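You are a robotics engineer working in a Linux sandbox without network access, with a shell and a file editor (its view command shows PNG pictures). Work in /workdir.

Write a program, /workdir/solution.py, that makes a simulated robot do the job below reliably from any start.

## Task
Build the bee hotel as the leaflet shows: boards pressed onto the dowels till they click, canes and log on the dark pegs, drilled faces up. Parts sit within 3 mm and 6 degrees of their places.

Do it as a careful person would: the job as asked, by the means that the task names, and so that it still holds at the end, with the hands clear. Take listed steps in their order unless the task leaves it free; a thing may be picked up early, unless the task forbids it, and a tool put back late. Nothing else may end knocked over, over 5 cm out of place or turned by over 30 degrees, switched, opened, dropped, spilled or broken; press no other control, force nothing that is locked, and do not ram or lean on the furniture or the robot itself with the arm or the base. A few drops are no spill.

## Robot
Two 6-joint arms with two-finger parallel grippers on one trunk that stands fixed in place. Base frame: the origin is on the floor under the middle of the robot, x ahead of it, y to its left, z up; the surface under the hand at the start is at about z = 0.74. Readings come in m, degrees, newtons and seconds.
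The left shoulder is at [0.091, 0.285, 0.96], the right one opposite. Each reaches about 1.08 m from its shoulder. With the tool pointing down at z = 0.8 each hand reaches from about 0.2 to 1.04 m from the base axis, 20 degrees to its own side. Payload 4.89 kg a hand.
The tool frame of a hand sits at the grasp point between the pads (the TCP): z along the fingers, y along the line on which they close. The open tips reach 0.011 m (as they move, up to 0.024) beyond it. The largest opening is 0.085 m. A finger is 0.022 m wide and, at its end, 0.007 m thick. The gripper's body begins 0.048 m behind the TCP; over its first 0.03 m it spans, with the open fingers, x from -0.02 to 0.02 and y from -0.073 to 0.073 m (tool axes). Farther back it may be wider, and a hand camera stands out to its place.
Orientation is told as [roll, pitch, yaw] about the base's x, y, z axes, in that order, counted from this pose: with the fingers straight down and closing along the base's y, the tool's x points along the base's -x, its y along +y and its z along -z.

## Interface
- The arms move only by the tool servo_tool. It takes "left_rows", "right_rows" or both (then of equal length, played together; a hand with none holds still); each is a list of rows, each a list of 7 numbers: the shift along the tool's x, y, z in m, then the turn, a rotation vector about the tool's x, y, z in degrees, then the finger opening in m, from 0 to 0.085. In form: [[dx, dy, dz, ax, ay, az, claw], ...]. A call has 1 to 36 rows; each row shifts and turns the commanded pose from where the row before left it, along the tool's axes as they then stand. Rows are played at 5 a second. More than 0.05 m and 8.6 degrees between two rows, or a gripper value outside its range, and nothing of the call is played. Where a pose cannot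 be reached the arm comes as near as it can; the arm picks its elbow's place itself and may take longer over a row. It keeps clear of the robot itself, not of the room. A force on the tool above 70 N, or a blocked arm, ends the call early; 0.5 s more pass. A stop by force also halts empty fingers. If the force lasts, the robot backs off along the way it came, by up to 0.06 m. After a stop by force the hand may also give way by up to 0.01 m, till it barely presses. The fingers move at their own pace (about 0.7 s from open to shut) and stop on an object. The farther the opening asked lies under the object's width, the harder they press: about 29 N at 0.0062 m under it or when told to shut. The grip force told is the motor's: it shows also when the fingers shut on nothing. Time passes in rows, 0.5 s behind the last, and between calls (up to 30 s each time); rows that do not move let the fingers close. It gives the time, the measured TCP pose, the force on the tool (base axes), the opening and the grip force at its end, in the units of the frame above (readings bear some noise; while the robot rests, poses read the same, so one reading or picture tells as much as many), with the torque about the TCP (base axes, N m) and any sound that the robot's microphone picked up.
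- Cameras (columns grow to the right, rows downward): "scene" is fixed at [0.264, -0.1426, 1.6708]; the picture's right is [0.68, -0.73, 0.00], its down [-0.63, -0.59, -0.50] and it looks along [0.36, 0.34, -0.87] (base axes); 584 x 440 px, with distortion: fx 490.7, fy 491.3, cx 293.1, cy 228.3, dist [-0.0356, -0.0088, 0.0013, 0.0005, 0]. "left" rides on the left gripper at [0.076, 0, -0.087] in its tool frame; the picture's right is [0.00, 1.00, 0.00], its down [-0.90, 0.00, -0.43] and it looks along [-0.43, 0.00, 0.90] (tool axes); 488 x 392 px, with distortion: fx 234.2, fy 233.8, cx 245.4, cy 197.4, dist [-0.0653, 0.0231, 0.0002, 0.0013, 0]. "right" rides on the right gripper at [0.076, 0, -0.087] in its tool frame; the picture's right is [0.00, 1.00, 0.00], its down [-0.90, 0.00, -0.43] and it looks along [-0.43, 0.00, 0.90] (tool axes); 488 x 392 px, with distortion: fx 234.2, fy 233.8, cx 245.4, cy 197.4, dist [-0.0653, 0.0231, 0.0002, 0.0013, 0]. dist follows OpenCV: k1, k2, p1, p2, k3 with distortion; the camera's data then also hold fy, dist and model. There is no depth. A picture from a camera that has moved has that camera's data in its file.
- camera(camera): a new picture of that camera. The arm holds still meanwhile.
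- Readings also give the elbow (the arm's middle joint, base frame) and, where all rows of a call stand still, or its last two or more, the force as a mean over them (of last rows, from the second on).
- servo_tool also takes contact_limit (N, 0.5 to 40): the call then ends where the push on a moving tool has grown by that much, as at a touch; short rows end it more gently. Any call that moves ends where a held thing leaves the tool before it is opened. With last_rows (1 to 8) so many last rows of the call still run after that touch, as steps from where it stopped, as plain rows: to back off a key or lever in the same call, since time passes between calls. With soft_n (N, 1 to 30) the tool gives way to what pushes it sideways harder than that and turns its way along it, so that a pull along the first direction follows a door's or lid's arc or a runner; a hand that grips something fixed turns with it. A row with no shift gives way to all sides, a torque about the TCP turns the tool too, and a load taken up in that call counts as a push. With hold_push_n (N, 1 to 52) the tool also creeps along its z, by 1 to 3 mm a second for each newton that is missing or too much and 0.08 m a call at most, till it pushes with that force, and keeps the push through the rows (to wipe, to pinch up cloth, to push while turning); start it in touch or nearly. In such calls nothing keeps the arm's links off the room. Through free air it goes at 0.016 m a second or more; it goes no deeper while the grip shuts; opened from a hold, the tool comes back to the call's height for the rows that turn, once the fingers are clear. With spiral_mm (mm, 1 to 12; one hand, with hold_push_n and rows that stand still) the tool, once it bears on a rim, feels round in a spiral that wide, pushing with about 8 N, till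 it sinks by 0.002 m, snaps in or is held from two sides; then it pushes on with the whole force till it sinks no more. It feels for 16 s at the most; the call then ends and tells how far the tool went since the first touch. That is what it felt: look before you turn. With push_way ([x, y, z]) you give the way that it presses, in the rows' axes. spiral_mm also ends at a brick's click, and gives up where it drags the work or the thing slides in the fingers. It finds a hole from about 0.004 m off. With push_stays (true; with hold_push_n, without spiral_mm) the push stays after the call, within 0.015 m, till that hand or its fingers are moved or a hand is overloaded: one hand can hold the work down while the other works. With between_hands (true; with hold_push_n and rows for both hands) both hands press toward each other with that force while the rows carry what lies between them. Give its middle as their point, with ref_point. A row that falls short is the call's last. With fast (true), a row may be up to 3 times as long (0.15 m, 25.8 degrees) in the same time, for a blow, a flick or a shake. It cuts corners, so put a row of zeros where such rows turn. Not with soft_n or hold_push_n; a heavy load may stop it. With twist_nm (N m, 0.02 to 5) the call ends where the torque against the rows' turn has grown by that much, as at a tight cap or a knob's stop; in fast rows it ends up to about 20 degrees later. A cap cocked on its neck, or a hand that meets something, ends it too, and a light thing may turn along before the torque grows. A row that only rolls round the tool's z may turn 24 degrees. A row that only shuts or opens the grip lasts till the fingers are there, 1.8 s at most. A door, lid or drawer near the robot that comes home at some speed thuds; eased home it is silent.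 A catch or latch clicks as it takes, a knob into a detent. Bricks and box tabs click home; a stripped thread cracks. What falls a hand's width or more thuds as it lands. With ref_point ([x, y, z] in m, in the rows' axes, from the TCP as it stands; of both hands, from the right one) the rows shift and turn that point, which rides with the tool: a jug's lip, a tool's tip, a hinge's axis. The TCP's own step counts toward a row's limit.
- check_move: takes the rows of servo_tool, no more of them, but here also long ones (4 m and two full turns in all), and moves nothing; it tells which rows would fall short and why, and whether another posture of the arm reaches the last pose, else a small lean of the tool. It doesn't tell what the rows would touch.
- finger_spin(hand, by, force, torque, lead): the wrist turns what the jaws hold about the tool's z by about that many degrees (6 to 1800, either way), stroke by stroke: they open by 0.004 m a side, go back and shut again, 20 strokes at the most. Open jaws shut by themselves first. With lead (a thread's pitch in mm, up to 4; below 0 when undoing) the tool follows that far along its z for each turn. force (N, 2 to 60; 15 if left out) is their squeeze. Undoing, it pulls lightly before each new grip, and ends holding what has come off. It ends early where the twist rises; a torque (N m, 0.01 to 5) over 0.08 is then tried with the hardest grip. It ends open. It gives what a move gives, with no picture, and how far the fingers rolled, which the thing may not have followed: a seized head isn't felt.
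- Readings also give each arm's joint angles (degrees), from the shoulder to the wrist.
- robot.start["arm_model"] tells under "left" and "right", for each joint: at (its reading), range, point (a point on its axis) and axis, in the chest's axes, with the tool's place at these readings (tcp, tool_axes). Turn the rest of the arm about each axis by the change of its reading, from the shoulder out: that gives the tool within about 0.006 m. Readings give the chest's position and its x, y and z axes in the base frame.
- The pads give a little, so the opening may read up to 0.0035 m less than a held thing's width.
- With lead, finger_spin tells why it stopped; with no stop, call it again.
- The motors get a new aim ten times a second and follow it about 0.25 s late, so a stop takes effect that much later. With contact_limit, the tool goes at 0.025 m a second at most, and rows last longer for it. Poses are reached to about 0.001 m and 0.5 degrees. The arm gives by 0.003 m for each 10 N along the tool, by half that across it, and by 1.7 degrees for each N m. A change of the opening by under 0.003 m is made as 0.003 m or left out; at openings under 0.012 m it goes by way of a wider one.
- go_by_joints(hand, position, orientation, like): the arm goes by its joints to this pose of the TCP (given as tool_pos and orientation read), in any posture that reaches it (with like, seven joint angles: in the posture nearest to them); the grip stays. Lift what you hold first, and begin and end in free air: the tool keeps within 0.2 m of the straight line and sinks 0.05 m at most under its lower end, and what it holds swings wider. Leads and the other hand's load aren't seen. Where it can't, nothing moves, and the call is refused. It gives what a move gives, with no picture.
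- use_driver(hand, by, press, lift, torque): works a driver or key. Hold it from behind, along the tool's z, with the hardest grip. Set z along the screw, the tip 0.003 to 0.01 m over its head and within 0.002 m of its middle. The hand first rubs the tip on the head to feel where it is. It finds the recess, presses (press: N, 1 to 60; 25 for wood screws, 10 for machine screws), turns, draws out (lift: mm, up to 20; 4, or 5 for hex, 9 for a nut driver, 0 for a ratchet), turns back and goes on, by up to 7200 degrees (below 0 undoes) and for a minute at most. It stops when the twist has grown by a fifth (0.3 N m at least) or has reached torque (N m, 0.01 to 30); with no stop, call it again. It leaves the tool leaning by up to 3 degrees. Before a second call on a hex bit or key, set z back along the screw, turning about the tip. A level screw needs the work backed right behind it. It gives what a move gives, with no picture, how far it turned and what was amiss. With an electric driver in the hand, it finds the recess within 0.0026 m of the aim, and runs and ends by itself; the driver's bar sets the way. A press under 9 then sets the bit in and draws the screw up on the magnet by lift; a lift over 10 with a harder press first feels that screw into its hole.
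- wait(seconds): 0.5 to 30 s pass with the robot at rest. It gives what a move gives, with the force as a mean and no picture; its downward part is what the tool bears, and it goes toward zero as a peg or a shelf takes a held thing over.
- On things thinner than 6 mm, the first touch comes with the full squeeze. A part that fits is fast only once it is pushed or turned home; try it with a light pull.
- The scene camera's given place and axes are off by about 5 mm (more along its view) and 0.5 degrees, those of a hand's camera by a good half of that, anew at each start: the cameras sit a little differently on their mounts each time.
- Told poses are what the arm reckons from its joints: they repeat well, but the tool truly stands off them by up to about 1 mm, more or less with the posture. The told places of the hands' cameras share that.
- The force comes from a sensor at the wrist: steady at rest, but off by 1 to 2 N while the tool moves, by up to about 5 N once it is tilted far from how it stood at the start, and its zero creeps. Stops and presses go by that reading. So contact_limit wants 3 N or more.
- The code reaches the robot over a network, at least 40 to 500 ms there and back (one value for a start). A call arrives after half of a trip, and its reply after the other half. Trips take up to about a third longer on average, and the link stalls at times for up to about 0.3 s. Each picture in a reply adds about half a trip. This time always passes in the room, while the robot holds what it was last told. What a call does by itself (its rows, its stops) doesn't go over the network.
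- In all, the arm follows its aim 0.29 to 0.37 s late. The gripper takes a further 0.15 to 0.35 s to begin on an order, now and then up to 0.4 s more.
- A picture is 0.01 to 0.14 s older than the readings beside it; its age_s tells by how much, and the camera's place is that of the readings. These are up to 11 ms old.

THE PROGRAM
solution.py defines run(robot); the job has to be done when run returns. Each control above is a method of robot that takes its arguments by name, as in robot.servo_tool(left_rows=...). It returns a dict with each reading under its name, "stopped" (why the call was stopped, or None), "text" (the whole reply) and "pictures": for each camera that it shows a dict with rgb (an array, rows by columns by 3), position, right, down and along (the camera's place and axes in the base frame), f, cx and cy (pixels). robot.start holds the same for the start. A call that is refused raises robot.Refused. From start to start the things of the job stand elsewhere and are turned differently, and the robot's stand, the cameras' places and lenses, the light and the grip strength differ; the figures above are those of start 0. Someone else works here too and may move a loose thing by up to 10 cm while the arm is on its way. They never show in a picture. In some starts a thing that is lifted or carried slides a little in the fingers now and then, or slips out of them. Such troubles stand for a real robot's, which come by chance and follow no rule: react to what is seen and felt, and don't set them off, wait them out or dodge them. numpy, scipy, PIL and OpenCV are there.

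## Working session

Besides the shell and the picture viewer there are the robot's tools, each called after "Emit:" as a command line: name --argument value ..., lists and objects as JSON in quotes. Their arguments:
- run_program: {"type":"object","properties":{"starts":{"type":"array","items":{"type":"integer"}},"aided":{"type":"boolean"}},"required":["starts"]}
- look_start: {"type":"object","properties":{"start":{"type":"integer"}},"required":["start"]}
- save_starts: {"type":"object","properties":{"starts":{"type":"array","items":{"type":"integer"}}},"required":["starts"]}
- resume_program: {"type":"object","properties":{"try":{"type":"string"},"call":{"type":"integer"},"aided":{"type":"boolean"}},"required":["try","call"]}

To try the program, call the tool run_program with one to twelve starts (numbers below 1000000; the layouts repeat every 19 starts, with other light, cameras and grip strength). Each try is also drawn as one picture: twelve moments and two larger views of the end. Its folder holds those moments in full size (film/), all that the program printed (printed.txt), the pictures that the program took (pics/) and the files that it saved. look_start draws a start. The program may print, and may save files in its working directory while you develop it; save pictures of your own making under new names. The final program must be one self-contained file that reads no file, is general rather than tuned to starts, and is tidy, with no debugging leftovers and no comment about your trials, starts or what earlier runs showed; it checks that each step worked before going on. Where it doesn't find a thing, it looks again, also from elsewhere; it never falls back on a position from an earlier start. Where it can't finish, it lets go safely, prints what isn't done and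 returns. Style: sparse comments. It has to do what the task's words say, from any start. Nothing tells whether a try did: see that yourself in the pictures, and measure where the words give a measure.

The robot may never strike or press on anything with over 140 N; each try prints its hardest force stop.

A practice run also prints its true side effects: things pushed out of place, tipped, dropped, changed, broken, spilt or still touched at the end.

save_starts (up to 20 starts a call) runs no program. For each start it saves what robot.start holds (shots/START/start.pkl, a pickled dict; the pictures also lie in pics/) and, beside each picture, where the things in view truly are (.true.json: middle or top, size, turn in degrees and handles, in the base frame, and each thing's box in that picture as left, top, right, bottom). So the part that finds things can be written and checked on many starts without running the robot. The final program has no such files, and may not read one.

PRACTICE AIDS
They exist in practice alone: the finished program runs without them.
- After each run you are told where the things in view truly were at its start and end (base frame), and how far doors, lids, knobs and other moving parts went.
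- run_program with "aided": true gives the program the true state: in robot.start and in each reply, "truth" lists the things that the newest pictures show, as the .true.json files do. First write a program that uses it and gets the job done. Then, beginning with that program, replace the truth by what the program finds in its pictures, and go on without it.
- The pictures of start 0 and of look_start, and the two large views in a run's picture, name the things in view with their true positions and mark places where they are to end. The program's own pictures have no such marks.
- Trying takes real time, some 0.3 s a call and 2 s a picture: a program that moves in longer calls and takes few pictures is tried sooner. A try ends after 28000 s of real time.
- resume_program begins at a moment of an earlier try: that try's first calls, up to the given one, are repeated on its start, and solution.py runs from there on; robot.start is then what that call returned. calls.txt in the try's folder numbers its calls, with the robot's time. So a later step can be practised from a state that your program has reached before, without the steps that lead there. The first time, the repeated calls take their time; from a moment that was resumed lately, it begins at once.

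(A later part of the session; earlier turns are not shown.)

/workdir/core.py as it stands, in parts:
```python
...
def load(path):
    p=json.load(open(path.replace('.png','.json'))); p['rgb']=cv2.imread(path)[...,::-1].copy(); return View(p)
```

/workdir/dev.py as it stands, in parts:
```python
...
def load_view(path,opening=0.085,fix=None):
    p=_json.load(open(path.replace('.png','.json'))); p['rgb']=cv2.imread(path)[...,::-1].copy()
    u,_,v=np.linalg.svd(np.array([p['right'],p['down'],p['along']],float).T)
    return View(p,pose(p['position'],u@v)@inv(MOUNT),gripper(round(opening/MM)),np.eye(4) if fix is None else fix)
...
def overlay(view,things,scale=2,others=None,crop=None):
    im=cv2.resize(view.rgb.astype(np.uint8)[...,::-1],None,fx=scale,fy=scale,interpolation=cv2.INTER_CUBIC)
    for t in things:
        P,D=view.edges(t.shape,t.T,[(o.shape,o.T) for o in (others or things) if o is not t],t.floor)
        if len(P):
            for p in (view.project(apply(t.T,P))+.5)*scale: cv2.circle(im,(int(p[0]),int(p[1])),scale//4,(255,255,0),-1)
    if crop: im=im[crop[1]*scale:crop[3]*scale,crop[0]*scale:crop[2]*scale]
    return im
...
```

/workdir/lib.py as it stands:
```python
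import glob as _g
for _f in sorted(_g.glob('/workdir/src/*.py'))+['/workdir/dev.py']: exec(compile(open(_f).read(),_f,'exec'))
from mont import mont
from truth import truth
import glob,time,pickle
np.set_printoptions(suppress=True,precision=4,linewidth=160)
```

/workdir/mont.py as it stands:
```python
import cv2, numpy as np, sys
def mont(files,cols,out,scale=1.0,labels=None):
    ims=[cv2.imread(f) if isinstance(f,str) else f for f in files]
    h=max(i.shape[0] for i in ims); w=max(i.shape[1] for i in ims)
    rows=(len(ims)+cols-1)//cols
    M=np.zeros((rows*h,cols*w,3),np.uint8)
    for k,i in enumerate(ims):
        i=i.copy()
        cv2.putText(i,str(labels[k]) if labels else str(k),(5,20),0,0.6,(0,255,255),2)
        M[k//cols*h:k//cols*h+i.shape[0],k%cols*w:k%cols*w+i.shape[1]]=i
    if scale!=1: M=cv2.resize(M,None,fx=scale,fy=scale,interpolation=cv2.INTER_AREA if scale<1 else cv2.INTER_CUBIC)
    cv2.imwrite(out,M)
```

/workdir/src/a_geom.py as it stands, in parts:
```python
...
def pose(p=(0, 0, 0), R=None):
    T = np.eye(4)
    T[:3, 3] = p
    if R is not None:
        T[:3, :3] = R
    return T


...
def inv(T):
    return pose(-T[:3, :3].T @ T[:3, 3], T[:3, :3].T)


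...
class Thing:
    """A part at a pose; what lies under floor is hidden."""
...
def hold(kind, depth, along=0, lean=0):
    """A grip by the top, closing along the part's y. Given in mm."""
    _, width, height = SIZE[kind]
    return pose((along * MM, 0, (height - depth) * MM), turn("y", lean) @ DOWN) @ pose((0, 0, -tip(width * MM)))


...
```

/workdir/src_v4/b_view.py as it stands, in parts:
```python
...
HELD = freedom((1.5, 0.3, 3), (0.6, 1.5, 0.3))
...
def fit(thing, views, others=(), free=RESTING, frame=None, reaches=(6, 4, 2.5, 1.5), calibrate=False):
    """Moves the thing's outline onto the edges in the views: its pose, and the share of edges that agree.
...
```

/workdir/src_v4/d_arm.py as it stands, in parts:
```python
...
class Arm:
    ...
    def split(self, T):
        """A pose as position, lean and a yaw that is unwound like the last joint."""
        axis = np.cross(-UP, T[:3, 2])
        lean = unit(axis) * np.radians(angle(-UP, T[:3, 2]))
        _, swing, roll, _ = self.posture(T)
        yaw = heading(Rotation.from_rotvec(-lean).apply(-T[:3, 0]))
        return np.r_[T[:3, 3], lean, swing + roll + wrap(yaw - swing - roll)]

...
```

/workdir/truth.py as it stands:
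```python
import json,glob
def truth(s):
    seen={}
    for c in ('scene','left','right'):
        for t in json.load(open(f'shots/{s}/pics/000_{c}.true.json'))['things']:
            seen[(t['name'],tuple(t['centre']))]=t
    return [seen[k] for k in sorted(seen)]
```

Emit:
run_program --starts '[1000,1001,1002,1003,1004,1005,1006,1007,1008,1009,1010,1011]'

```text
start 1000: the program ran to its end; ended at 1387 s after 800 calls; force stops 0; side effects: none; picture: runs/036_start1000/film.png
truly, at the start (base frame, m): back board middle [0.761, 0.197, 0.796], turned -117.0 degrees; cross board middle [0.824, 0.39, 0.783], turned -97.0 degrees; cross board middle [0.883, 0.383, 0.783], turned -97.0 degrees; cross board middle [0.943, 0.376, 0.783], turned -97.0 degrees; side board middle [0.905, 0.04, 0.783], turned -81.0 degrees; roof board middle [0.664, 0.438, 0.798], turned -119.0 degrees; side board middle [0.914, -0.019, 0.783], turned -81.0 degrees; roof board middle [0.722, 0.406, 0.798], turned -119.0 degrees; drilled block middle [0.682, -0.014, 0.782], turned 114.0 degrees; drilled block middle [0.805, 0.015, 0.782], turned -108.0 degrees; drilled log middle [0.672, -0.173, 0.782], turned -119.0 degrees; bamboo cane middle [0.796, -0.102, 0.794], turned -102.0 degrees; bamboo cane middle [0.786, -0.149, 0.794], turned -102.0 degrees; bamboo cane middle [0.777, -0.196, 0.794], turned -102.0 degrees; bamboo cane middle [0.843, -0.112, 0.794], turned -102.0 degrees; bamboo cane middle [0.833, -0.159, 0.794], turned -102.0 degrees
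truly, at the end (base frame, m): back board middle [0.758, 0.199, 0.796], turned -117.0 degrees; cross board middle [0.736, 0.21, 0.787], turned -117.0 degrees; cross board middle [0.764, 0.196, 0.787], turned -117.0 degrees; cross board middle [0.683, 0.238, 0.787], turned -117.0 degrees; side board middle [0.699, 0.169, 0.787], turned -117.0 degrees; roof board middle [0.814, 0.215, 0.802], turned 108.0 degrees; side board middle [0.748, 0.265, 0.787], turned -117.0 degrees; roof board middle [0.777, 0.144, 0.802], turned -163.0 degrees; drilled block middle [0.699, 0.204, 0.794], turned -117.0 degrees; drilled block middle [0.721, 0.246, 0.794], turned -117.0 degrees; drilled log middle [0.792, 0.181, 0.795], turned -114.0 degrees; bamboo cane middle [0.768, 0.237, 0.795], turned -26.0 degrees; bamboo cane middle [0.75, 0.203, 0.795], turned -14.0 degrees; bamboo cane middle [0.741, 0.187, 0.795], turned 4.0 degrees; bamboo cane middle [0.759, 0.22, 0.795], turned -20.0 degrees; bamboo cane middle [0.733, 0.169, 0.795], turned -5.0 degrees
The bee hotel is built.

start 1001: the program ran to its end; ended at 1519 s after 748 calls; force stops 0; side effects: none; picture: runs/036_start1001/film.png
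truly, at the start (base frame, m): back board middle [0.667, 0.104, 0.796], turned -92.0 degrees; cross board middle [0.591, 0.255, 0.783], turned -88.0 degrees; cross board middle [0.651, 0.257, 0.783], turned -88.0 degrees; cross board middle [0.711, 0.259, 0.783], turned -88.0 degrees; side board middle [0.668, -0.075, 0.783], turned -109.0 degrees; roof board middle [0.755, 0.437, 0.798], turned -117.0 degrees; side board middle [0.649, -0.132, 0.783], turned -109.0 degrees; roof board middle [0.813, 0.407, 0.798], turned -117.0 degrees; drilled block middle [0.525, 0.145, 0.782], turned 77.0 degrees; drilled block middle [0.537, -0.226, 0.782], turned 72.0 degrees; drilled log middle [0.846, -0.203, 0.782], turned 148.0 degrees; bamboo cane middle [0.652, -0.207, 0.794], turned -88.0 degrees; bamboo cane middle [0.654, -0.255, 0.794], turned -88.0 degrees; bamboo cane middle [0.655, -0.303, 0.794], turned -88.0 degrees; bamboo cane middle [0.7, -0.206, 0.794], turned -88.0 degrees; bamboo cane middle [0.702, -0.254, 0.794], turned -88.0 degrees
truly, at the end (base frame, m): back board middle [0.665, 0.106, 0.796], turned -93.0 degrees; cross board middle [0.64, 0.108, 0.787], turned -93.0 degrees; cross board middle [0.672, 0.106, 0.787], turned -93.0 degrees; cross board middle [0.58, 0.111, 0.787], turned -93.0 degrees; side board middle [0.629, 0.162, 0.787], turned -93.0 degrees; roof board middle [0.709, 0.144, 0.802], turned 132.0 degrees; side board middle [0.623, 0.055, 0.787], turned -93.0 degrees; roof board middle [0.705, 0.064, 0.802], turned -138.0 degrees; drilled block middle [0.611, 0.134, 0.794], turned 87.0 degrees; drilled block middle [0.609, 0.086, 0.794], turned -4.0 degrees; drilled log middle [0.702, 0.104, 0.795], turned -171.0 degrees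; bamboo cane middle [0.659, 0.145, 0.795], turned -145.0 degrees; bamboo cane middle [0.656, 0.107, 0.795], turned -141.0 degrees; bamboo cane middle [0.655, 0.088, 0.795], turned -128.0 degrees; bamboo cane middle [0.654, 0.069, 0.795], turned -145.0 degrees; bamboo cane middle [0.691, 0.138, 0.795], turned -123.0 degrees
The bee hotel is built.

start 1002: the program ran to its end; ended at 2497 s after 1148 calls; force stops 0; side effects: none; picture: runs/036_start1002/film.png
truly, at the start (base frame, m): back board middle [0.802, 0.191, 0.796], turned -101.0 degrees; cross board middle [0.601, 0.382, 0.783], turned -98.0 degrees; cross board middle [0.66, 0.373, 0.783], turned -98.0 degrees; cross board middle [0.719, 0.365, 0.783], turned -98.0 degrees; side board middle [0.798, 0.054, 0.783], turned -90.0 degrees; roof board middle [0.803, 0.566, 0.798], turned -118.0 degrees; side board middle [0.798, -0.006, 0.783], turned -90.0 degrees; drilled block middle [0.628, 0.116, 0.782], turned -29.0 degrees; drilled block middle [0.637, 0.216, 0.782], turned 85.0 degrees; drilled log middle [0.592, -0.099, 0.782], turned 99.0 degrees; bamboo cane middle [0.744, -0.129, 0.794], turned -72.0 degrees; bamboo cane middle [0.759, -0.175, 0.794], turned -72.0 degrees; bamboo cane middle [0.774, -0.221, 0.794], turned -72.0 degrees; bamboo cane middle [0.79, -0.114, 0.794], turned -72.0 degrees; bamboo cane middle [0.805, -0.16, 0.794], turned -72.0 degrees; bamboo cane middle [0.82, -0.206, 0.794], turned -72.0 degrees
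truly, at the end (base frame, m): back board middle [0.798, 0.192, 0.796], turned -101.0 degrees; cross board middle [0.715, 0.208, 0.787], turned -101.0 degrees; side board middle [0.749, 0.146, 0.787], turned -101.0 degrees; roof board middle [0.553, 0.504, 0.746], turned -152.0 degrees; roof board middle [0.847, 0.223, 0.802], turned 124.0 degrees; drilled block middle [0.739, 0.178, 0.794], turned 79.0 degrees; drilled block middle [0.749, 0.226, 0.794], turned 79.0 degrees; drilled log middle [0.835, 0.184, 0.795], turned 125.0 degrees; bamboo cane middle [0.815, 0.155, 0.795], turned -3.0 degrees; pink herb label middle [0.643, -0.436, 0.786], turned -90.0 degrees; white herb label middle [0.642, -0.549, 0.786], turned -90.0 degrees; yellow herb label middle [0.641, -0.605, 0.786], turned -90.0 degrees; board rack middle [0.66, 0.373, 0.753], turned -98.0 degrees; label stand middle [0.642, -0.52, 0.755], turned -90.0 degrees; side rail middle [0.722, -0.5, 0.77], turned -90.0 degrees
part 1: the cane left the right hand
part 2: the cane left the right hand
part 15: the cane left the right hand
part 16: the roof left the left hand
part 16: the roof is not where it was
part 17: the roof is not felt where it should be
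part 17: the left hand met something on its way down
part 17: the left hand met something on its way down
part 17: the left hand met something on its way down
part 17: the left hand met something on its way down
part 17: the left hand met something on its way down
part 17: the left hand met something on its way down
part 17: the left hand met something on its way down
Stopped: the left hand met something on its way down. Not built in: roof

start 1003: the program ran to its end; ended at 1401 s after 694 calls; force stops 0; side effects: none; picture: runs/036_start1003/film.png
truly, at the start (base frame, m): back board middle [0.825, 0.219, 0.796], turned -172.0 degrees; cross board middle [0.626, 0.409, 0.783], turned -96.0 degrees; cross board middle [0.686, 0.403, 0.783], turned -96.0 degrees; cross board middle [0.745, 0.397, 0.783], turned -96.0 degrees; side board middle [0.877, 0.073, 0.783], turned -82.0 degrees; roof board middle [0.823, 0.57, 0.798], turned -125.0 degrees; side board middle [0.886, 0.013, 0.783], turned -82.0 degrees; roof board middle [0.877, 0.532, 0.798], turned -125.0 degrees; drilled block middle [0.653, 0.08, 0.782], turned -95.0 degrees; drilled block middle [0.653, 0.255, 0.782], turned -176.0 degrees; drilled log middle [0.642, -0.146, 0.782], turned 102.0 degrees; bamboo cane middle [0.758, -0.099, 0.794], turned -99.0 degrees; bamboo cane middle [0.751, -0.146, 0.794], turned -99.0 degrees; bamboo cane middle [0.743, -0.193, 0.794], turned -99.0 degrees; bamboo cane middle [0.806, -0.106, 0.794], turned -99.0 degrees; bamboo cane middle [0.798, -0.154, 0.794], turned -99.0 degrees
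truly, at the end (base frame, m): back board middle [0.926, 0.187, 0.796], turned -170.0 degrees; cross board middle [0.922, 0.211, 0.787], turned -170.0 degrees; cross board middle [0.928, 0.18, 0.787], turned -170.0 degrees; cross board middle [0.912, 0.271, 0.787], turned -170.0 degrees; side board middle [0.743, 0.278, 0.775], turned -150.0 degrees; roof board middle [0.823, 0.57, 0.798], turned -125.0 degrees; side board middle [0.886, 0.013, 0.783], turned -82.0 degrees; roof board middle [0.877, 0.532, 0.798], turned -125.0 degrees; drilled block middle [0.653, 0.08, 0.782], turned -95.0 degrees; drilled block middle [0.653, 0.255, 0.782], turned -176.0 degrees; drilled log middle [0.642, -0.146, 0.782], turned 102.0 degrees; bamboo cane middle [0.962, 0.202, 0.795], turned -51.0 degrees; bamboo cane middle [0.925, 0.196, 0.795], turned -57.0 degrees; bamboo cane middle [0.906, 0.193, 0.795], turned -58.0 degrees; bamboo cane middle [0.943, 0.199, 0.795], turned -61.0 degrees; bamboo cane middle [0.888, 0.19, 0.795], turned -59.0 degrees
part 5: the cane left the right hand
part 9: the left hand did not get where it should: None
part 9: the left hand met something on its way down
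part 9: the left hand met something on its way down
part 9: the left hand met something on its way down
part 9: the left hand met something on its way down
part 9: the left hand met something on its way down
part 9: the side left the left hand
part 9: the left hand met something on its way down
Stopped: the left hand met something on its way down. Not built in: side, side, block, block, log, cane, cane, roof, roof

start 1004: the program ran to its end; ended at 1246 s after 725 calls; force stops 0; side effects: none; picture: runs/036_start1004/film.png
truly, at the start (base frame, m): back board middle [0.816, 0.233, 0.796], turned 84.0 degrees; cross board middle [0.714, 0.421, 0.783], turned -89.0 degrees; cross board middle [0.774, 0.422, 0.783], turned -89.0 degrees; cross board middle [0.834, 0.423, 0.783], turned -89.0 degrees; side board middle [0.855, 0.074, 0.783], turned -87.0 degrees; roof board middle [0.739, 0.571, 0.798], turned -109.0 degrees; side board middle [0.858, 0.014, 0.783], turned -87.0 degrees; roof board middle [0.802, 0.55, 0.798], turned -109.0 degrees; drilled block middle [0.641, 0.208, 0.782], turned 82.0 degrees; drilled block middle [0.64, -0.037, 0.782], turned -111.0 degrees; drilled log middle [0.68, 0.067, 0.782], turned 54.0 degrees; bamboo cane middle [0.769, -0.077, 0.794], turned -116.0 degrees; bamboo cane middle [0.747, -0.12, 0.794], turned -116.0 degrees; bamboo cane middle [0.726, -0.163, 0.794], turned -116.0 degrees; bamboo cane middle [0.812, -0.098, 0.794], turned -116.0 degrees; bamboo cane middle [0.79, -0.141, 0.794], turned -116.0 degrees
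truly, at the end (base frame, m): back board middle [0.82, 0.23, 0.796], turned 84.0 degrees; cross board middle [0.845, 0.227, 0.787], turned -96.0 degrees; cross board middle [0.813, 0.231, 0.787], turned -96.0 degrees; cross board middle [0.904, 0.221, 0.787], turned -96.0 degrees; side board middle [0.853, 0.172, 0.787], turned -96.0 degrees; roof board middle [0.774, 0.195, 0.802], turned 129.0 degrees; side board middle [0.865, 0.28, 0.787], turned 84.0 degrees; roof board middle [0.783, 0.274, 0.802], turned -141.0 degrees; drilled block middle [0.871, 0.2, 0.794], turned 84.0 degrees; drilled block middle [0.877, 0.247, 0.794], turned -5.0 degrees; drilled log middle [0.783, 0.234, 0.795], turned 70.0 degrees; bamboo cane middle [0.825, 0.191, 0.795], turned 173.0 degrees; bamboo cane middle [0.827, 0.211, 0.795], turned -6.0 degrees; bamboo cane middle [0.793, 0.2, 0.795], turned -137.0 degrees; bamboo cane middle [0.83, 0.229, 0.795], turned 4.0 degrees; bamboo cane middle [0.831, 0.248, 0.795], turned -2.0 degrees
The bee hotel is built.

start 1005: the program ran to its end; ended at 1483 s after 802 calls; force stops 0; side effects: none; picture: runs/036_start1005/film.png
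truly, at the start (base frame, m): back board middle [0.714, 0.306, 0.796], turned 103.0 degrees; cross board middle [0.704, 0.502, 0.783], turned -98.0 degrees; cross board middle [0.764, 0.494, 0.783], turned -98.0 degrees; cross board middle [0.823, 0.486, 0.783], turned -98.0 degrees; side board middle [0.89, 0.129, 0.783], turned -100.0 degrees; roof board middle [0.701, 0.631, 0.798], turned -91.0 degrees; side board middle [0.879, 0.07, 0.783], turned -100.0 degrees; roof board middle [0.767, 0.629, 0.798], turned -91.0 degrees; drilled block middle [0.729, -0.005, 0.782], turned 75.0 degrees; drilled block middle [0.767, 0.096, 0.782], turned -165.0 degrees; drilled log middle [0.626, -0.117, 0.782], turned -68.0 degrees; bamboo cane middle [0.859, -0.024, 0.794], turned -106.0 degrees; bamboo cane middle [0.846, -0.07, 0.794], turned -106.0 degrees; bamboo cane middle [0.832, -0.116, 0.794], turned -106.0 degrees; bamboo cane middle [0.906, -0.037, 0.794], turned -106.0 degrees; bamboo cane middle [0.892, -0.083, 0.794], turned -106.0 degrees
truly, at the end (base frame, m): back board middle [0.718, 0.307, 0.796], turned 102.0 degrees; cross board middle [0.742, 0.312, 0.787], turned 102.0 degrees; cross board middle [0.711, 0.305, 0.787], turned 102.0 degrees; cross board middle [0.8, 0.324, 0.787], turned 102.0 degrees; side board middle [0.767, 0.262, 0.787], turned -78.0 degrees; roof board middle [0.685, 0.259, 0.802], turned 147.0 degrees; side board middle [0.744, 0.367, 0.787], turned -78.0 degrees; roof board middle [0.668, 0.337, 0.802], turned -123.0 degrees; drilled block middle [0.776, 0.294, 0.794], turned 102.0 degrees; drilled block middle [0.767, 0.34, 0.794], turned 102.0 degrees; drilled log middle [0.681, 0.299, 0.795], turned -24.0 degrees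; bamboo cane middle [0.722, 0.326, 0.795], turned -143.0 degrees; bamboo cane middle [0.73, 0.289, 0.795], turned -156.0 degrees; bamboo cane middle [0.734, 0.271, 0.795], turned -178.0 degrees; bamboo cane middle [0.701, 0.269, 0.795], turned -125.0 degrees; bamboo cane middle [0.718, 0.345, 0.795], turned -161.0 degrees
The bee hotel is built.

start 1006: the program ran to its end; ended at 1307 s after 792 calls; force stops 0; side effects: none; picture: runs/036_start1006/film.png
truly, at the start (base frame, m): back board middle [0.646, 0.117, 0.796], turned 103.0 degrees; cross board middle [0.801, 0.32, 0.783], turned -75.0 degrees; cross board middle [0.859, 0.335, 0.783], turned -75.0 degrees; cross board middle [0.917, 0.351, 0.783], turned -75.0 degrees; side board middle [0.89, 0.011, 0.783], turned -118.0 degrees; roof board middle [0.64, 0.413, 0.798], turned -123.0 degrees; side board middle [0.862, -0.042, 0.783], turned -118.0 degrees; roof board middle [0.695, 0.377, 0.798], turned -123.0 degrees; drilled block middle [0.81, 0.207, 0.782], turned 157.0 degrees; drilled block middle [0.973, -0.312, 0.782], turned -130.0 degrees; drilled log middle [0.658, -0.146, 0.782], turned 116.0 degrees; bamboo cane middle [0.755, -0.122, 0.794], turned -92.0 degrees; bamboo cane middle [0.753, -0.17, 0.794], turned -92.0 degrees; bamboo cane middle [0.752, -0.218, 0.794], turned -92.0 degrees; bamboo cane middle [0.803, -0.124, 0.794], turned -92.0 degrees; bamboo cane middle [0.801, -0.172, 0.794], turned -92.0 degrees
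truly, at the end (base frame, m): back board middle [0.651, 0.116, 0.796], turned 103.0 degrees; cross board middle [0.675, 0.121, 0.787], turned -77.0 degrees; cross board middle [0.645, 0.114, 0.787], turned -77.0 degrees; cross board middle [0.734, 0.135, 0.787], turned -77.0 degrees; side board middle [0.677, 0.177, 0.787], turned -77.0 degrees; roof board middle [0.62, 0.067, 0.802], turned 148.0 degrees; side board middle [0.702, 0.072, 0.787], turned -77.0 degrees; roof board middle [0.601, 0.145, 0.802], turned -122.0 degrees; drilled block middle [0.71, 0.104, 0.794], turned -167.0 degrees; drilled block middle [0.699, 0.152, 0.794], turned -167.0 degrees; drilled log middle [0.615, 0.106, 0.795], turned 162.0 degrees; bamboo cane middle [0.665, 0.099, 0.795], turned -145.0 degrees; bamboo cane middle [0.656, 0.136, 0.795], turned -160.0 degrees; bamboo cane middle [0.651, 0.155, 0.795], turned -135.0 degrees; bamboo cane middle [0.661, 0.118, 0.795], turned -157.0 degrees; bamboo cane middle [0.636, 0.078, 0.795], turned -130.0 degrees
The bee hotel is built.

start 1007: the program ran to its end; ended at 1367 s after 722 calls; force stops 0; side effects: none; picture: runs/036_start1007/film.png
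truly, at the start (base frame, m): back board middle [0.677, 0.279, 0.796], turned -78.0 degrees; cross board middle [0.701, 0.496, 0.783], turned -108.0 degrees; cross board middle [0.758, 0.478, 0.783], turned -108.0 degrees; cross board middle [0.815, 0.459, 0.783], turned -108.0 degrees; side board middle [0.723, 0.13, 0.783], turned -85.0 degrees; roof board middle [0.576, 0.649, 0.798], turned -108.0 degrees; side board middle [0.728, 0.07, 0.783], turned -85.0 degrees; roof board middle [0.639, 0.629, 0.798], turned -108.0 degrees; drilled block middle [0.831, 0.256, 0.782], turned -16.0 degrees; drilled block middle [0.516, 0.133, 0.782], turned -164.0 degrees; drilled log middle [0.592, 0.094, 0.782], turned -152.0 degrees; bamboo cane middle [0.617, -0.03, 0.794], turned -99.0 degrees; bamboo cane middle [0.61, -0.078, 0.794], turned -99.0 degrees; bamboo cane middle [0.603, -0.125, 0.794], turned -99.0 degrees; bamboo cane middle [0.665, -0.037, 0.794], turned -99.0 degrees; bamboo cane middle [0.658, -0.085, 0.794], turned -99.0 degrees
truly, at the end (base frame, m): back board middle [0.671, 0.28, 0.796], turned -78.0 degrees; cross board middle [0.647, 0.275, 0.787], turned -78.0 degrees; cross board middle [0.678, 0.281, 0.787], turned 102.0 degrees; cross board middle [0.589, 0.262, 0.787], turned 102.0 degrees; side board middle [0.622, 0.324, 0.787], turned -78.0 degrees; roof board middle [0.704, 0.328, 0.802], turned 147.0 degrees; side board middle [0.645, 0.219, 0.787], turned -78.0 degrees; roof board middle [0.721, 0.25, 0.802], turned 57.0 degrees; drilled block middle [0.613, 0.292, 0.794], turned 12.0 degrees; drilled block middle [0.623, 0.245, 0.794], turned 102.0 degrees; drilled log middle [0.709, 0.288, 0.795], turned -125.0 degrees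; bamboo cane middle [0.667, 0.259, 0.795], turned -145.0 degrees; bamboo cane middle [0.662, 0.278, 0.795], turned -138.0 degrees; bamboo cane middle [0.659, 0.296, 0.795], turned -146.0 degrees; bamboo cane middle [0.688, 0.318, 0.795], turned -117.0 degrees; bamboo cane middle [0.671, 0.241, 0.795], turned -137.0 degrees
part 6: the cross left the left hand
part 17: the roof left the left hand
The bee hotel is built.

start 1008: the program ran to its end; ended at 1146 s after 665 calls; force stops 0; side effects: none; picture: runs/036_start1008/film.png
truly, at the start (base frame, m): back board middle [0.832, 0.268, 0.796], turned 4.0 degrees; cross board middle [0.615, 0.428, 0.783], turned -89.0 degrees; cross board middle [0.675, 0.43, 0.783], turned -89.0 degrees; cross board middle [0.735, 0.431, 0.783], turned -89.0 degrees; side board middle [0.704, 0.107, 0.783], turned -78.0 degrees; roof board middle [0.774, 0.594, 0.798], turned -128.0 degrees; side board middle [0.716, 0.048, 0.783], turned -78.0 degrees; roof board middle [0.826, 0.554, 0.798], turned -128.0 degrees; drilled block middle [0.921, 0.035, 0.782], turned 62.0 degrees; drilled block middle [0.644, -0.031, 0.782], turned -50.0 degrees; drilled log middle [0.669, 0.284, 0.782], turned -135.0 degrees; bamboo cane middle [0.732, -0.034, 0.794], turned -101.0 degrees; bamboo cane middle [0.723, -0.081, 0.794], turned -101.0 degrees; bamboo cane middle [0.713, -0.128, 0.794], turned -101.0 degrees; bamboo cane middle [0.779, -0.043, 0.794], turned -101.0 degrees; bamboo cane middle [0.77, -0.09, 0.794], turned -101.0 degrees
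truly, at the end (base frame, m): back board middle [0.83, 0.263, 0.796], turned 4.0 degrees; cross board middle [0.832, 0.239, 0.787], turned -176.0 degrees; cross board middle [0.83, 0.27, 0.787], turned -176.0 degrees; cross board middle [0.836, 0.179, 0.787], turned -176.0 degrees; side board middle [0.779, 0.221, 0.787], turned -176.0 degrees; roof board middle [0.788, 0.303, 0.802], turned -131.0 degrees; side board middle [0.887, 0.228, 0.787], turned -176.0 degrees; roof board middle [0.867, 0.308, 0.802], turned 138.0 degrees; drilled block middle [0.858, 0.211, 0.794], turned 94.0 degrees; drilled block middle [0.81, 0.207, 0.794], turned -86.0 degrees; drilled log middle [0.828, 0.301, 0.795], turned 139.0 degrees; bamboo cane middle [0.793, 0.252, 0.795], turned -53.0 degrees; bamboo cane middle [0.812, 0.253, 0.795], turned -45.0 degrees; bamboo cane middle [0.831, 0.254, 0.795], turned -64.0 degrees; bamboo cane middle [0.85, 0.255, 0.795], turned -64.0 degrees; bamboo cane middle [0.869, 0.256, 0.795], turned -45.0 degrees
The bee hotel is built.

start 1009: the program ran to its end; ended at 1208 s after 700 calls; force stops 0; side effects: none; picture: runs/036_start1009/film.png
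truly, at the start (base frame, m): back board middle [0.819, 0.183, 0.796], turned 102.0 degrees; cross board middle [0.699, 0.377, 0.783], turned -98.0 degrees; cross board middle [0.758, 0.369, 0.783], turned -98.0 degrees; cross board middle [0.818, 0.361, 0.783], turned -98.0 degrees; side board middle [0.73, 0.045, 0.783], turned -91.0 degrees; roof board middle [0.613, 0.543, 0.798], turned -88.0 degrees; side board middle [0.729, -0.015, 0.783], turned -91.0 degrees; roof board middle [0.679, 0.545, 0.798], turned -88.0 degrees; drilled block middle [0.622, 0.165, 0.782], turned -150.0 degrees; drilled block middle [0.815, -0.282, 0.782], turned 160.0 degrees; drilled log middle [0.628, -0.09, 0.782], turned 136.0 degrees; bamboo cane middle [0.695, -0.102, 0.794], turned -91.0 degrees; bamboo cane middle [0.694, -0.15, 0.794], turned -91.0 degrees; bamboo cane middle [0.693, -0.198, 0.794], turned -91.0 degrees; bamboo cane middle [0.743, -0.103, 0.794], turned -91.0 degrees; bamboo cane middle [0.742, -0.151, 0.794], turned -91.0 degrees
truly, at the end (base frame, m): back board middle [0.825, 0.185, 0.796], turned 101.0 degrees; cross board middle [0.849, 0.19, 0.787], turned 101.0 degrees; cross board middle [0.818, 0.183, 0.787], turned 101.0 degrees; side board middle [0.873, 0.139, 0.787], turned -79.0 degrees; roof board middle [0.791, 0.138, 0.802], turned 146.0 degrees; side board middle [0.852, 0.245, 0.787], turned -79.0 degrees; roof board middle [0.776, 0.216, 0.802], turned -124.0 degrees; drilled block middle [0.883, 0.171, 0.794], turned -169.0 degrees; drilled block middle [0.874, 0.218, 0.794], turned 101.0 degrees; drilled log middle [0.788, 0.177, 0.795], turned 177.0 degrees; bamboo cane middle [0.841, 0.149, 0.795], turned -134.0 degrees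; bamboo cane middle [0.837, 0.168, 0.795], turned -133.0 degrees; bamboo cane middle [0.83, 0.205, 0.795], turned -135.0 degrees; bamboo cane middle [0.834, 0.187, 0.795], turned -129.0 degrees; bamboo cane middle [0.808, 0.148, 0.795], turned -118.0 degrees; bamboo cane middle [0.795, 0.213, 0.795], turned 36.0 degrees
The bee hotel is built.

start 1010: the program ran to its end; ended at 1535 s after 775 calls; force stops 1, the hardest at 70 N; side effects: none; picture: runs/036_start1010/film.png
truly, at the start (base frame, m): back board middle [0.689, 0.326, 0.796], turned 79.0 degrees; cross board middle [0.682, 0.498, 0.783], turned -95.0 degrees; cross board middle [0.742, 0.493, 0.783], turned -95.0 degrees; cross board middle [0.802, 0.487, 0.783], turned -95.0 degrees; side board middle [0.757, 0.168, 0.783], turned -97.0 degrees; roof board middle [0.79, 0.643, 0.798], turned -96.0 degrees; side board middle [0.75, 0.109, 0.783], turned -97.0 degrees; roof board middle [0.856, 0.636, 0.798], turned -96.0 degrees; drilled block middle [0.874, 0.285, 0.782], turned -167.0 degrees; drilled block middle [0.617, 0.094, 0.782], turned -103.0 degrees; drilled log middle [0.556, -0.047, 0.782], turned -127.0 degrees; bamboo cane middle [0.729, -0.028, 0.794], turned -97.0 degrees; bamboo cane middle [0.723, -0.075, 0.794], turned -97.0 degrees; bamboo cane middle [0.718, -0.123, 0.794], turned -97.0 degrees; bamboo cane middle [0.776, -0.033, 0.794], turned -97.0 degrees; bamboo cane middle [0.771, -0.081, 0.794], turned -97.0 degrees
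truly, at the end (base frame, m): back board middle [0.694, 0.323, 0.796], turned 77.0 degrees; cross board middle [0.718, 0.317, 0.787], turned -103.0 degrees; cross board middle [0.687, 0.324, 0.787], turned -103.0 degrees; cross board middle [0.777, 0.304, 0.787], turned -103.0 degrees; side board middle [0.744, 0.367, 0.787], turned -103.0 degrees; roof board middle [0.644, 0.293, 0.802], turned 122.0 degrees; side board middle [0.72, 0.262, 0.787], turned -103.0 degrees; roof board middle [0.662, 0.371, 0.802], turned -148.0 degrees; drilled block middle [0.753, 0.332, 0.794], turned -103.0 degrees; drilled block middle [0.742, 0.287, 0.794], turned -103.0 degrees; drilled log middle [0.657, 0.332, 0.795], turned -85.0 degrees; bamboo cane middle [0.699, 0.302, 0.795], turned 12.0 degrees; bamboo cane middle [0.694, 0.284, 0.795], turned 9.0 degrees; bamboo cane middle [0.707, 0.339, 0.795], turned 10.0 degrees; bamboo cane middle [0.703, 0.321, 0.795], turned 10.0 degrees; bamboo cane middle [0.712, 0.358, 0.795], turned 8.0 degrees
part 9: the side left the left hand
part 13: the log left the left hand
part 14: the cane left the right hand
part 16: the roof has slid too far in the fingers
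The bee hotel is built.

start 1011: the program ran to its end; ended at 1394 s after 714 calls; force stops 0; side effects: none; picture: runs/036_start1011/film.png
truly, at the start (base frame, m): back board middle [0.627, 0.146, 0.796], turned 150.0 degrees; cross board middle [0.785, 0.373, 0.783], turned -69.0 degrees; cross board middle [0.842, 0.395, 0.783], turned -69.0 degrees; cross board middle [0.898, 0.416, 0.783], turned -69.0 degrees; side board middle [0.811, 0.126, 0.783], turned -83.0 degrees; roof board middle [0.651, 0.569, 0.798], turned -76.0 degrees; side board middle [0.818, 0.067, 0.783], turned -83.0 degrees; roof board middle [0.715, 0.585, 0.798], turned -76.0 degrees; drilled block middle [0.583, -0.154, 0.782], turned 12.0 degrees; drilled block middle [0.808, -0.261, 0.782], turned 110.0 degrees; drilled log middle [1.015, -0.011, 0.782], turned 136.0 degrees; bamboo cane middle [0.68, -0.03, 0.794], turned -105.0 degrees; bamboo cane middle [0.668, -0.077, 0.794], turned -105.0 degrees; bamboo cane middle [0.655, -0.123, 0.794], turned -105.0 degrees; bamboo cane middle [0.726, -0.043, 0.794], turned -105.0 degrees; bamboo cane middle [0.714, -0.089, 0.794], turned -105.0 degrees
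truly, at the end (base frame, m): back board middle [0.643, 0.216, 0.796], turned 151.0 degrees; cross board middle [0.655, 0.237, 0.787], turned -29.0 degrees; cross board middle [0.64, 0.209, 0.787], turned -29.0 degrees; cross board middle [0.684, 0.29, 0.787], turned -29.0 degrees; side board middle [0.614, 0.276, 0.787], turned -29.0 degrees; roof board middle [0.658, 0.159, 0.802], turned -164.0 degrees; side board middle [0.709, 0.224, 0.787], turned -29.0 degrees; roof board middle [0.588, 0.198, 0.802], turned -74.0 degrees; drilled block middle [0.69, 0.251, 0.794], turned 151.0 degrees; drilled block middle [0.648, 0.275, 0.794], turned 62.0 degrees; drilled log middle [0.624, 0.182, 0.795], turned -126.0 degrees; bamboo cane middle [0.661, 0.179, 0.795], turned -74.0 degrees; bamboo cane middle [0.614, 0.242, 0.795], turned -78.0 degrees; bamboo cane middle [0.681, 0.205, 0.795], turned -78.0 degrees; bamboo cane middle [0.647, 0.224, 0.795], turned -108.0 degrees; bamboo cane middle [0.663, 0.214, 0.795], turned -82.0 degrees
part 17: the roof left the left hand
The bee hotel is built.
```

View /workdir/runs/036_start1003/film.png

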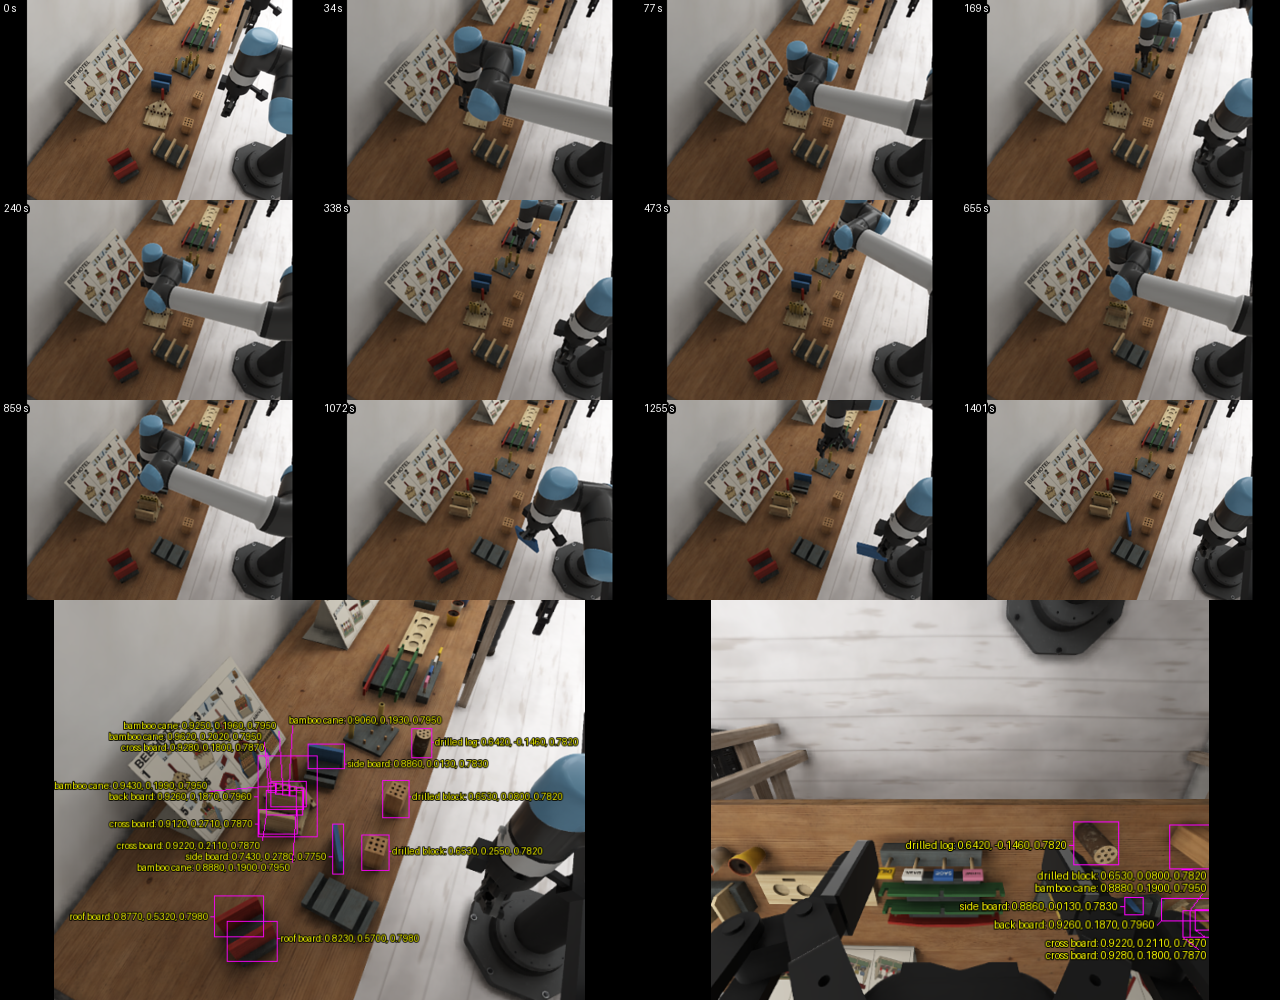

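View /workdir/runs/036_start1002/film.png

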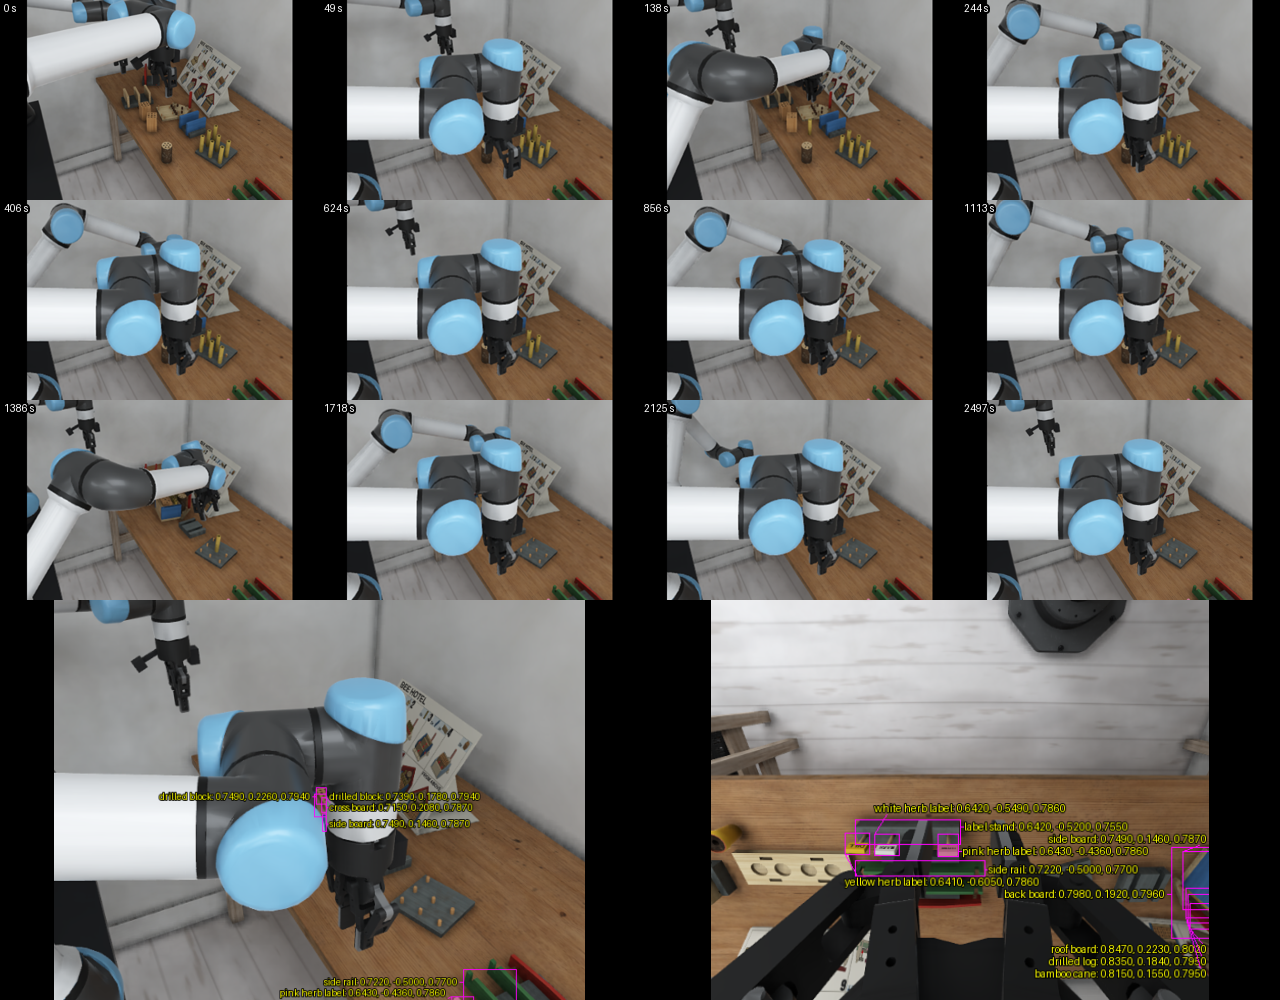

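```bash
cd /workdir; cp solution.py tmp/clean_036.py; ls runs/036_start1003; cat runs/036_start1003/printed.txt | head -20; awk '{print $1,$2,$4,$5,$6,$7,$8}' runs/036_start1003/calls.txt | sed -n 430,500p | tr '\n' ';'; cat runs/036_start1003/pics/$(ls runs/036_start1003/pics | grep json | head -1)
```

```text
calls.txt
film
film.png
pics
printed.txt
solution.py
part 5: the cane left the right hand
part 9: the left hand did not get where it should: None
part 9: the left hand met something on its way down
part 9: the left hand met something on its way down
part 9: the left hand met something on its way down
part 9: the left hand met something on its way down
part 9: the left hand met something on its way down
part 9: the side left the left hand
part 9: the left hand met something on its way down
Stopped: the left hand met something on its way down. Not built in: side, side, block, block, log, cane, cane, roof, roof
430 833.2 servo_tool    ;431 834.5 wait    ;432 834.7 camera    ;433 844.8 servo_tool    ;434 846.0 wait    ;435 846.4 camera    ;436 852.7 servo_tool    ;437 853.9 wait    ;438 854.1 camera    ;439 858.9 servo_tool    ;440 860.1 wait    ;441 860.4 camera    ;442 865.2 servo_tool    ;443 866.4 wait    ;444 866.6 camera    ;445 877.4 servo_tool    ;446 878.7 wait    ;447 878.9 camera    ;448 884.9 servo_tool    ;449 886.2 wait    ;450 886.4 camera    ;451 891.3 servo_tool    ;452 892.5 wait    ;453 892.8 camera    ;454 897.5 servo_tool    ;455 898.8 wait    ;456 899.0 camera    ;457 909.2 servo_tool    ;458 910.7 servo_tool    ;459 912.5 check_move    ;460 918.4 servo_tool    ;461 919.6 wait    ;462 919.8 camera    ;463 925.0 servo_tool    ;464 926.6 servo_tool    ;465 928.5 servo_tool    ;466 932.8 servo_tool    ;467 935.9 servo_tool    ;468 937.1 wait    ;469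 937.3 camera    ;470 939.9 servo_tool    ;471 941.1 wait    ;472 941.3 camera    ;473 943.8 servo_tool    ;474 945.1 wait    ;475 945.3 camera    ;476 947.9 servo_tool    ;477 949.1 wait    ;478 949.3 camera    ;479 951.7 servo_tool    ;480 955.7 servo_tool    ;481 956.9 wait    ;482 957.1 camera    ;483 959.5 servo_tool    ;484 960.7 wait    ;485 961.0 camera    ;486 964.5 servo_tool    ;487 965.7 wait    ;488 966.0 camera    ;489 968.5 servo_tool    ;490 969.8 wait    ;491 970.1 camera    ;492 972.5 servo_tool    ;493 973.7 wait    ;494 974.0 camera    ;495 976.5 servo_tool    ;496 977.8 wait    ;497 978.0 camera    ;498 993.3 check_move    ;499 998.1 servo_tool    ;500 999.4 wait    ;{"position": [0.4562, 0.2706, 1.1676], "right": [0.0027, 1.0, 0.0005], "down": [0.9031, -0.0026, 0.4295], "along": [0.4295, -0.0006, -0.9031], "f": 234.2, "cx": 245.4, "cy": 197.4, "fy": 233.8, "dist": [-0.0653, 0.0231, 0.0002, 0.0013, 0], "model": "radial", "age_s": 0.045}
```

```bash
cd /workdir; export OMP_NUM_THREADS=1; cat > seq.py <<'E'
import sys,glob,json,cv2,numpy as np
from mont import mont
d=sys.argv[1]; a,b=int(sys.argv[2]),int(sys.argv[3]); cols=int(sys.argv[4]) if len(sys.argv)>4 else 5; step=int(sys.argv[5]) if len(sys.argv)>5 else 1
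fs=sorted(glob.glob(f'runs/{d}/pics/*.png'),key=lambda f:int(f.split('/')[-1].split('_')[0]))
calls=[l.split() for l in open(f'runs/{d}/calls.txt')]; cams=[c for c in calls if c[3]=='camera']
fs=[f for f in fs if not f.split('/')[-1].startswith('000')]
assert len(fs)==len(cams),(len(fs),len(cams))
sel=[(f,c) for f,c in zip(fs,cams) if a<=int(c[0])<=b][::step]
for f,c in sel: print(c[0],c[1],f.split('/')[-1],np.round(json.load(open(f[:-3]+'json'))['position'],3))
mont([f for f,c in sel],cols,'tmp/m.png',1500/cols/488 if cols>3 else 1,[c[0]+' '+c[1] for f,c in sel])
E
python3 seq.py 036_start1003 355 432 5
```

```text
359 689.0 403_left.png [0.746 0.216 0.967]
367 705.1 412_left.png [0.816 0.28  0.983]
370 713.2 415_left.png [0.738 0.319 0.968]
378 728.5 424_left.png [0.698 0.354 1.024]
381 732.2 427_left.png [0.736 0.291 1.024]
385 740.4 431_left.png [0.736 0.291 0.927]
397 759.8 443_left.png [0.736 0.291 0.981]
400 765.2 446_left.png [0.789 0.059 0.969]
408 782.3 455_left.png [0.758 0.271 1.026]
411 787.5 458_left.png [0.862 0.355 1.025]
414 794.3 461_left.png [0.807 0.25  1.079]
417 799.9 464_left.png [0.79  0.227 1.079]
420 805.4 467_left.png [0.794 0.202 1.08 ]
423 816.0 471_left.png [0.882 0.351 1.025]
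426 822.9 474_left.png [0.82  0.247 1.078]
429 828.5 477_left.png [0.804 0.225 1.08 ]
432 834.7 480_left.png [0.807 0.199 1.08 ]
```

View /workdir/tmp/m.png

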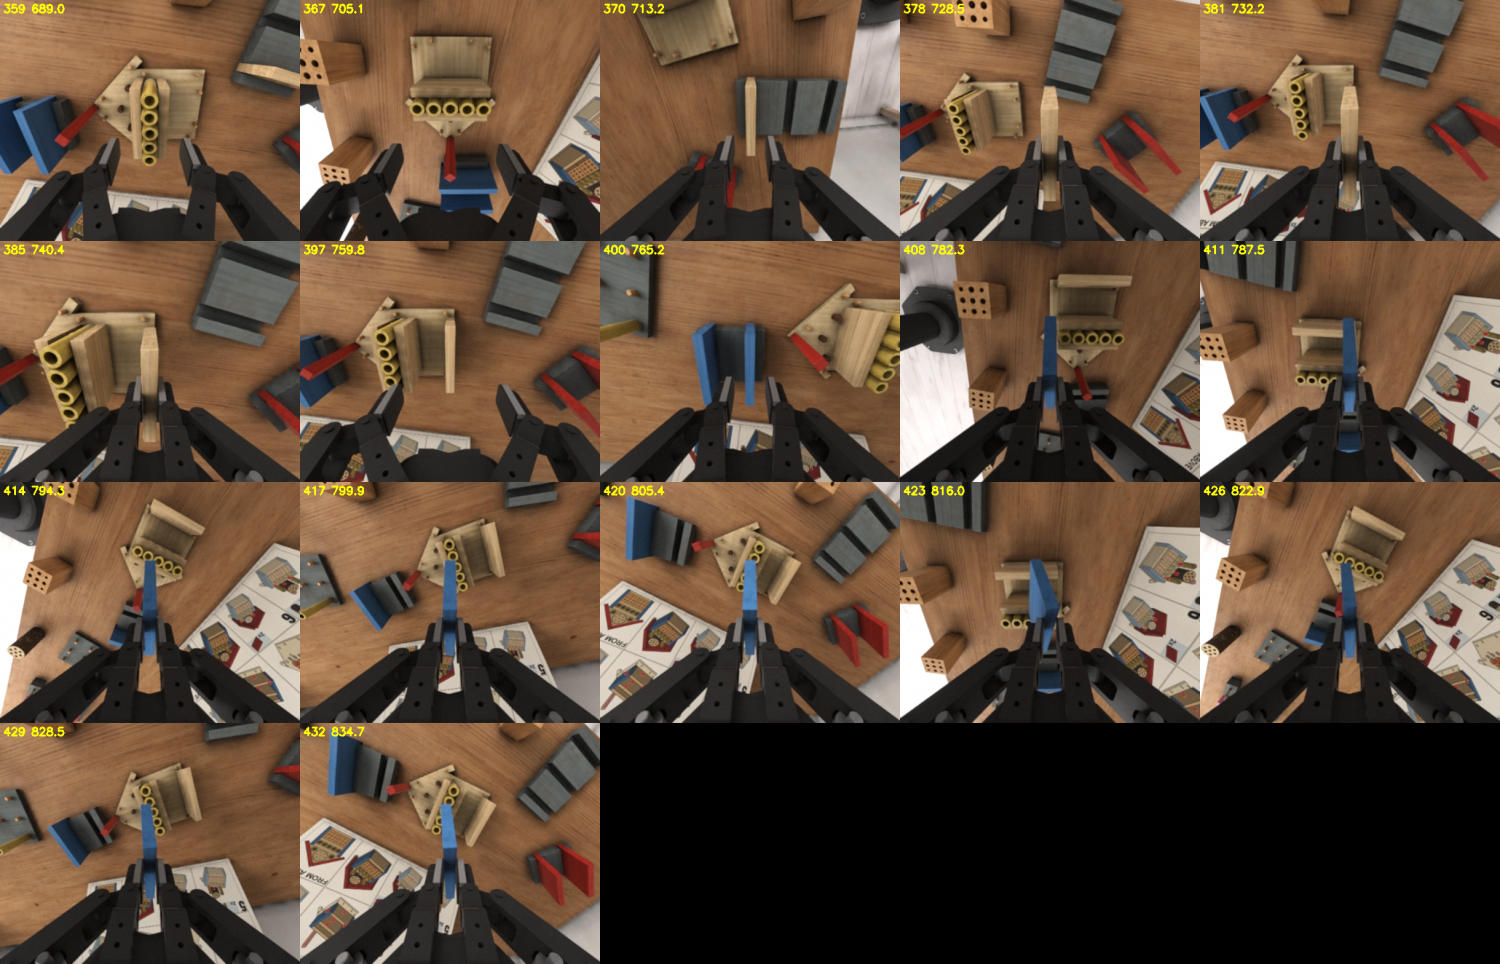

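```bash
cd /workdir; export OMP_NUM_THREADS=1; cat > t60.py <<'E'
from lib import *
import lib; lib.note=lambda *a:None
d='runs/036_start1003/pics/'
ims=[]
for n in (455,458,461,471,474,480):
    v=load_view(d+f'{n}_left.png',0.012)
    for along in (-14,14):
        H=inv(hold('side',28,along))
        th=Thing('side',v.tool@H)
        print(n,along,fit(th,[v],(),HELD/3,v.tool@pose((0,0,0.02)),(2,1.5))[1])
    ims.append(overlay(v,[Thing('side',v.tool@inv(hold('side',28,a))) for a in (-14,)],3,crop=(150,60,340,392)))
cv2.imwrite('tmp/m.png',cv2.resize(np.hstack(ims),None,fx=.5,fy=.5,interpolation=cv2.INTER_AREA))
E
python3 t60.py; sed -n 400,433p runs/036_start1003/calls.txt | cut -c1-80 | tr '\n' ';'; ls runs/036_start1003/film
```

```text
455 -14 0.21932823140702518
455 14 0.3037136918792728
458 -14 0.20788444132537928
458 14 0.20216207172356254
461 -14 0.22255237148251517
461 14 0.3194522742399014
471 -14 0.3370521065679477
471 14 0.23761110807245273
474 -14 0.21853199641535254
474 14 0.26666500530485215
480 -14 0.15910442036447056
480 14 0.44456625771474145
400 765.2 s camera;401 766.4 s servo_tool;402 770.5 s servo_tool;403 772.3 s servo_tool;404 774.0 s servo_tool;405 775.8 s servo_tool;406 780.9 s servo_tool;407 782.1 s wait;408 782.3 s camera;409 786.0 s servo_tool;410 787.3 s wait;411 787.5 s camera;412 792.9 s servo_tool;413 794.1 s wait;414 794.3 s camera;415 798.5 s servo_tool;416 799.7 s wait;417 799.9 s camera;418 803.9 s servo_tool;419 805.1 s wait;420 805.4 s camera;421 814.5 s servo_tool;422 815.7 s wait;423 816.0 s camera;424 821.3 s servo_tool;425 822.6 s wait;426 822.9 s camera;427 827.0 s servo_tool;428 828.2 s wait;429 828.5 s camera;430 833.2 s servo_tool;431 834.5 s wait;432 834.7 s camera;433 844.8 s servo_tool;00_0s.png
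01_34s.png
02_77s.png
03_169s.png
04_240s.png
05_338s.png
06_473s.png
07_655s.png
08_859s.png
09_1072s.png
10_1255s.png
11_1401s.png
```

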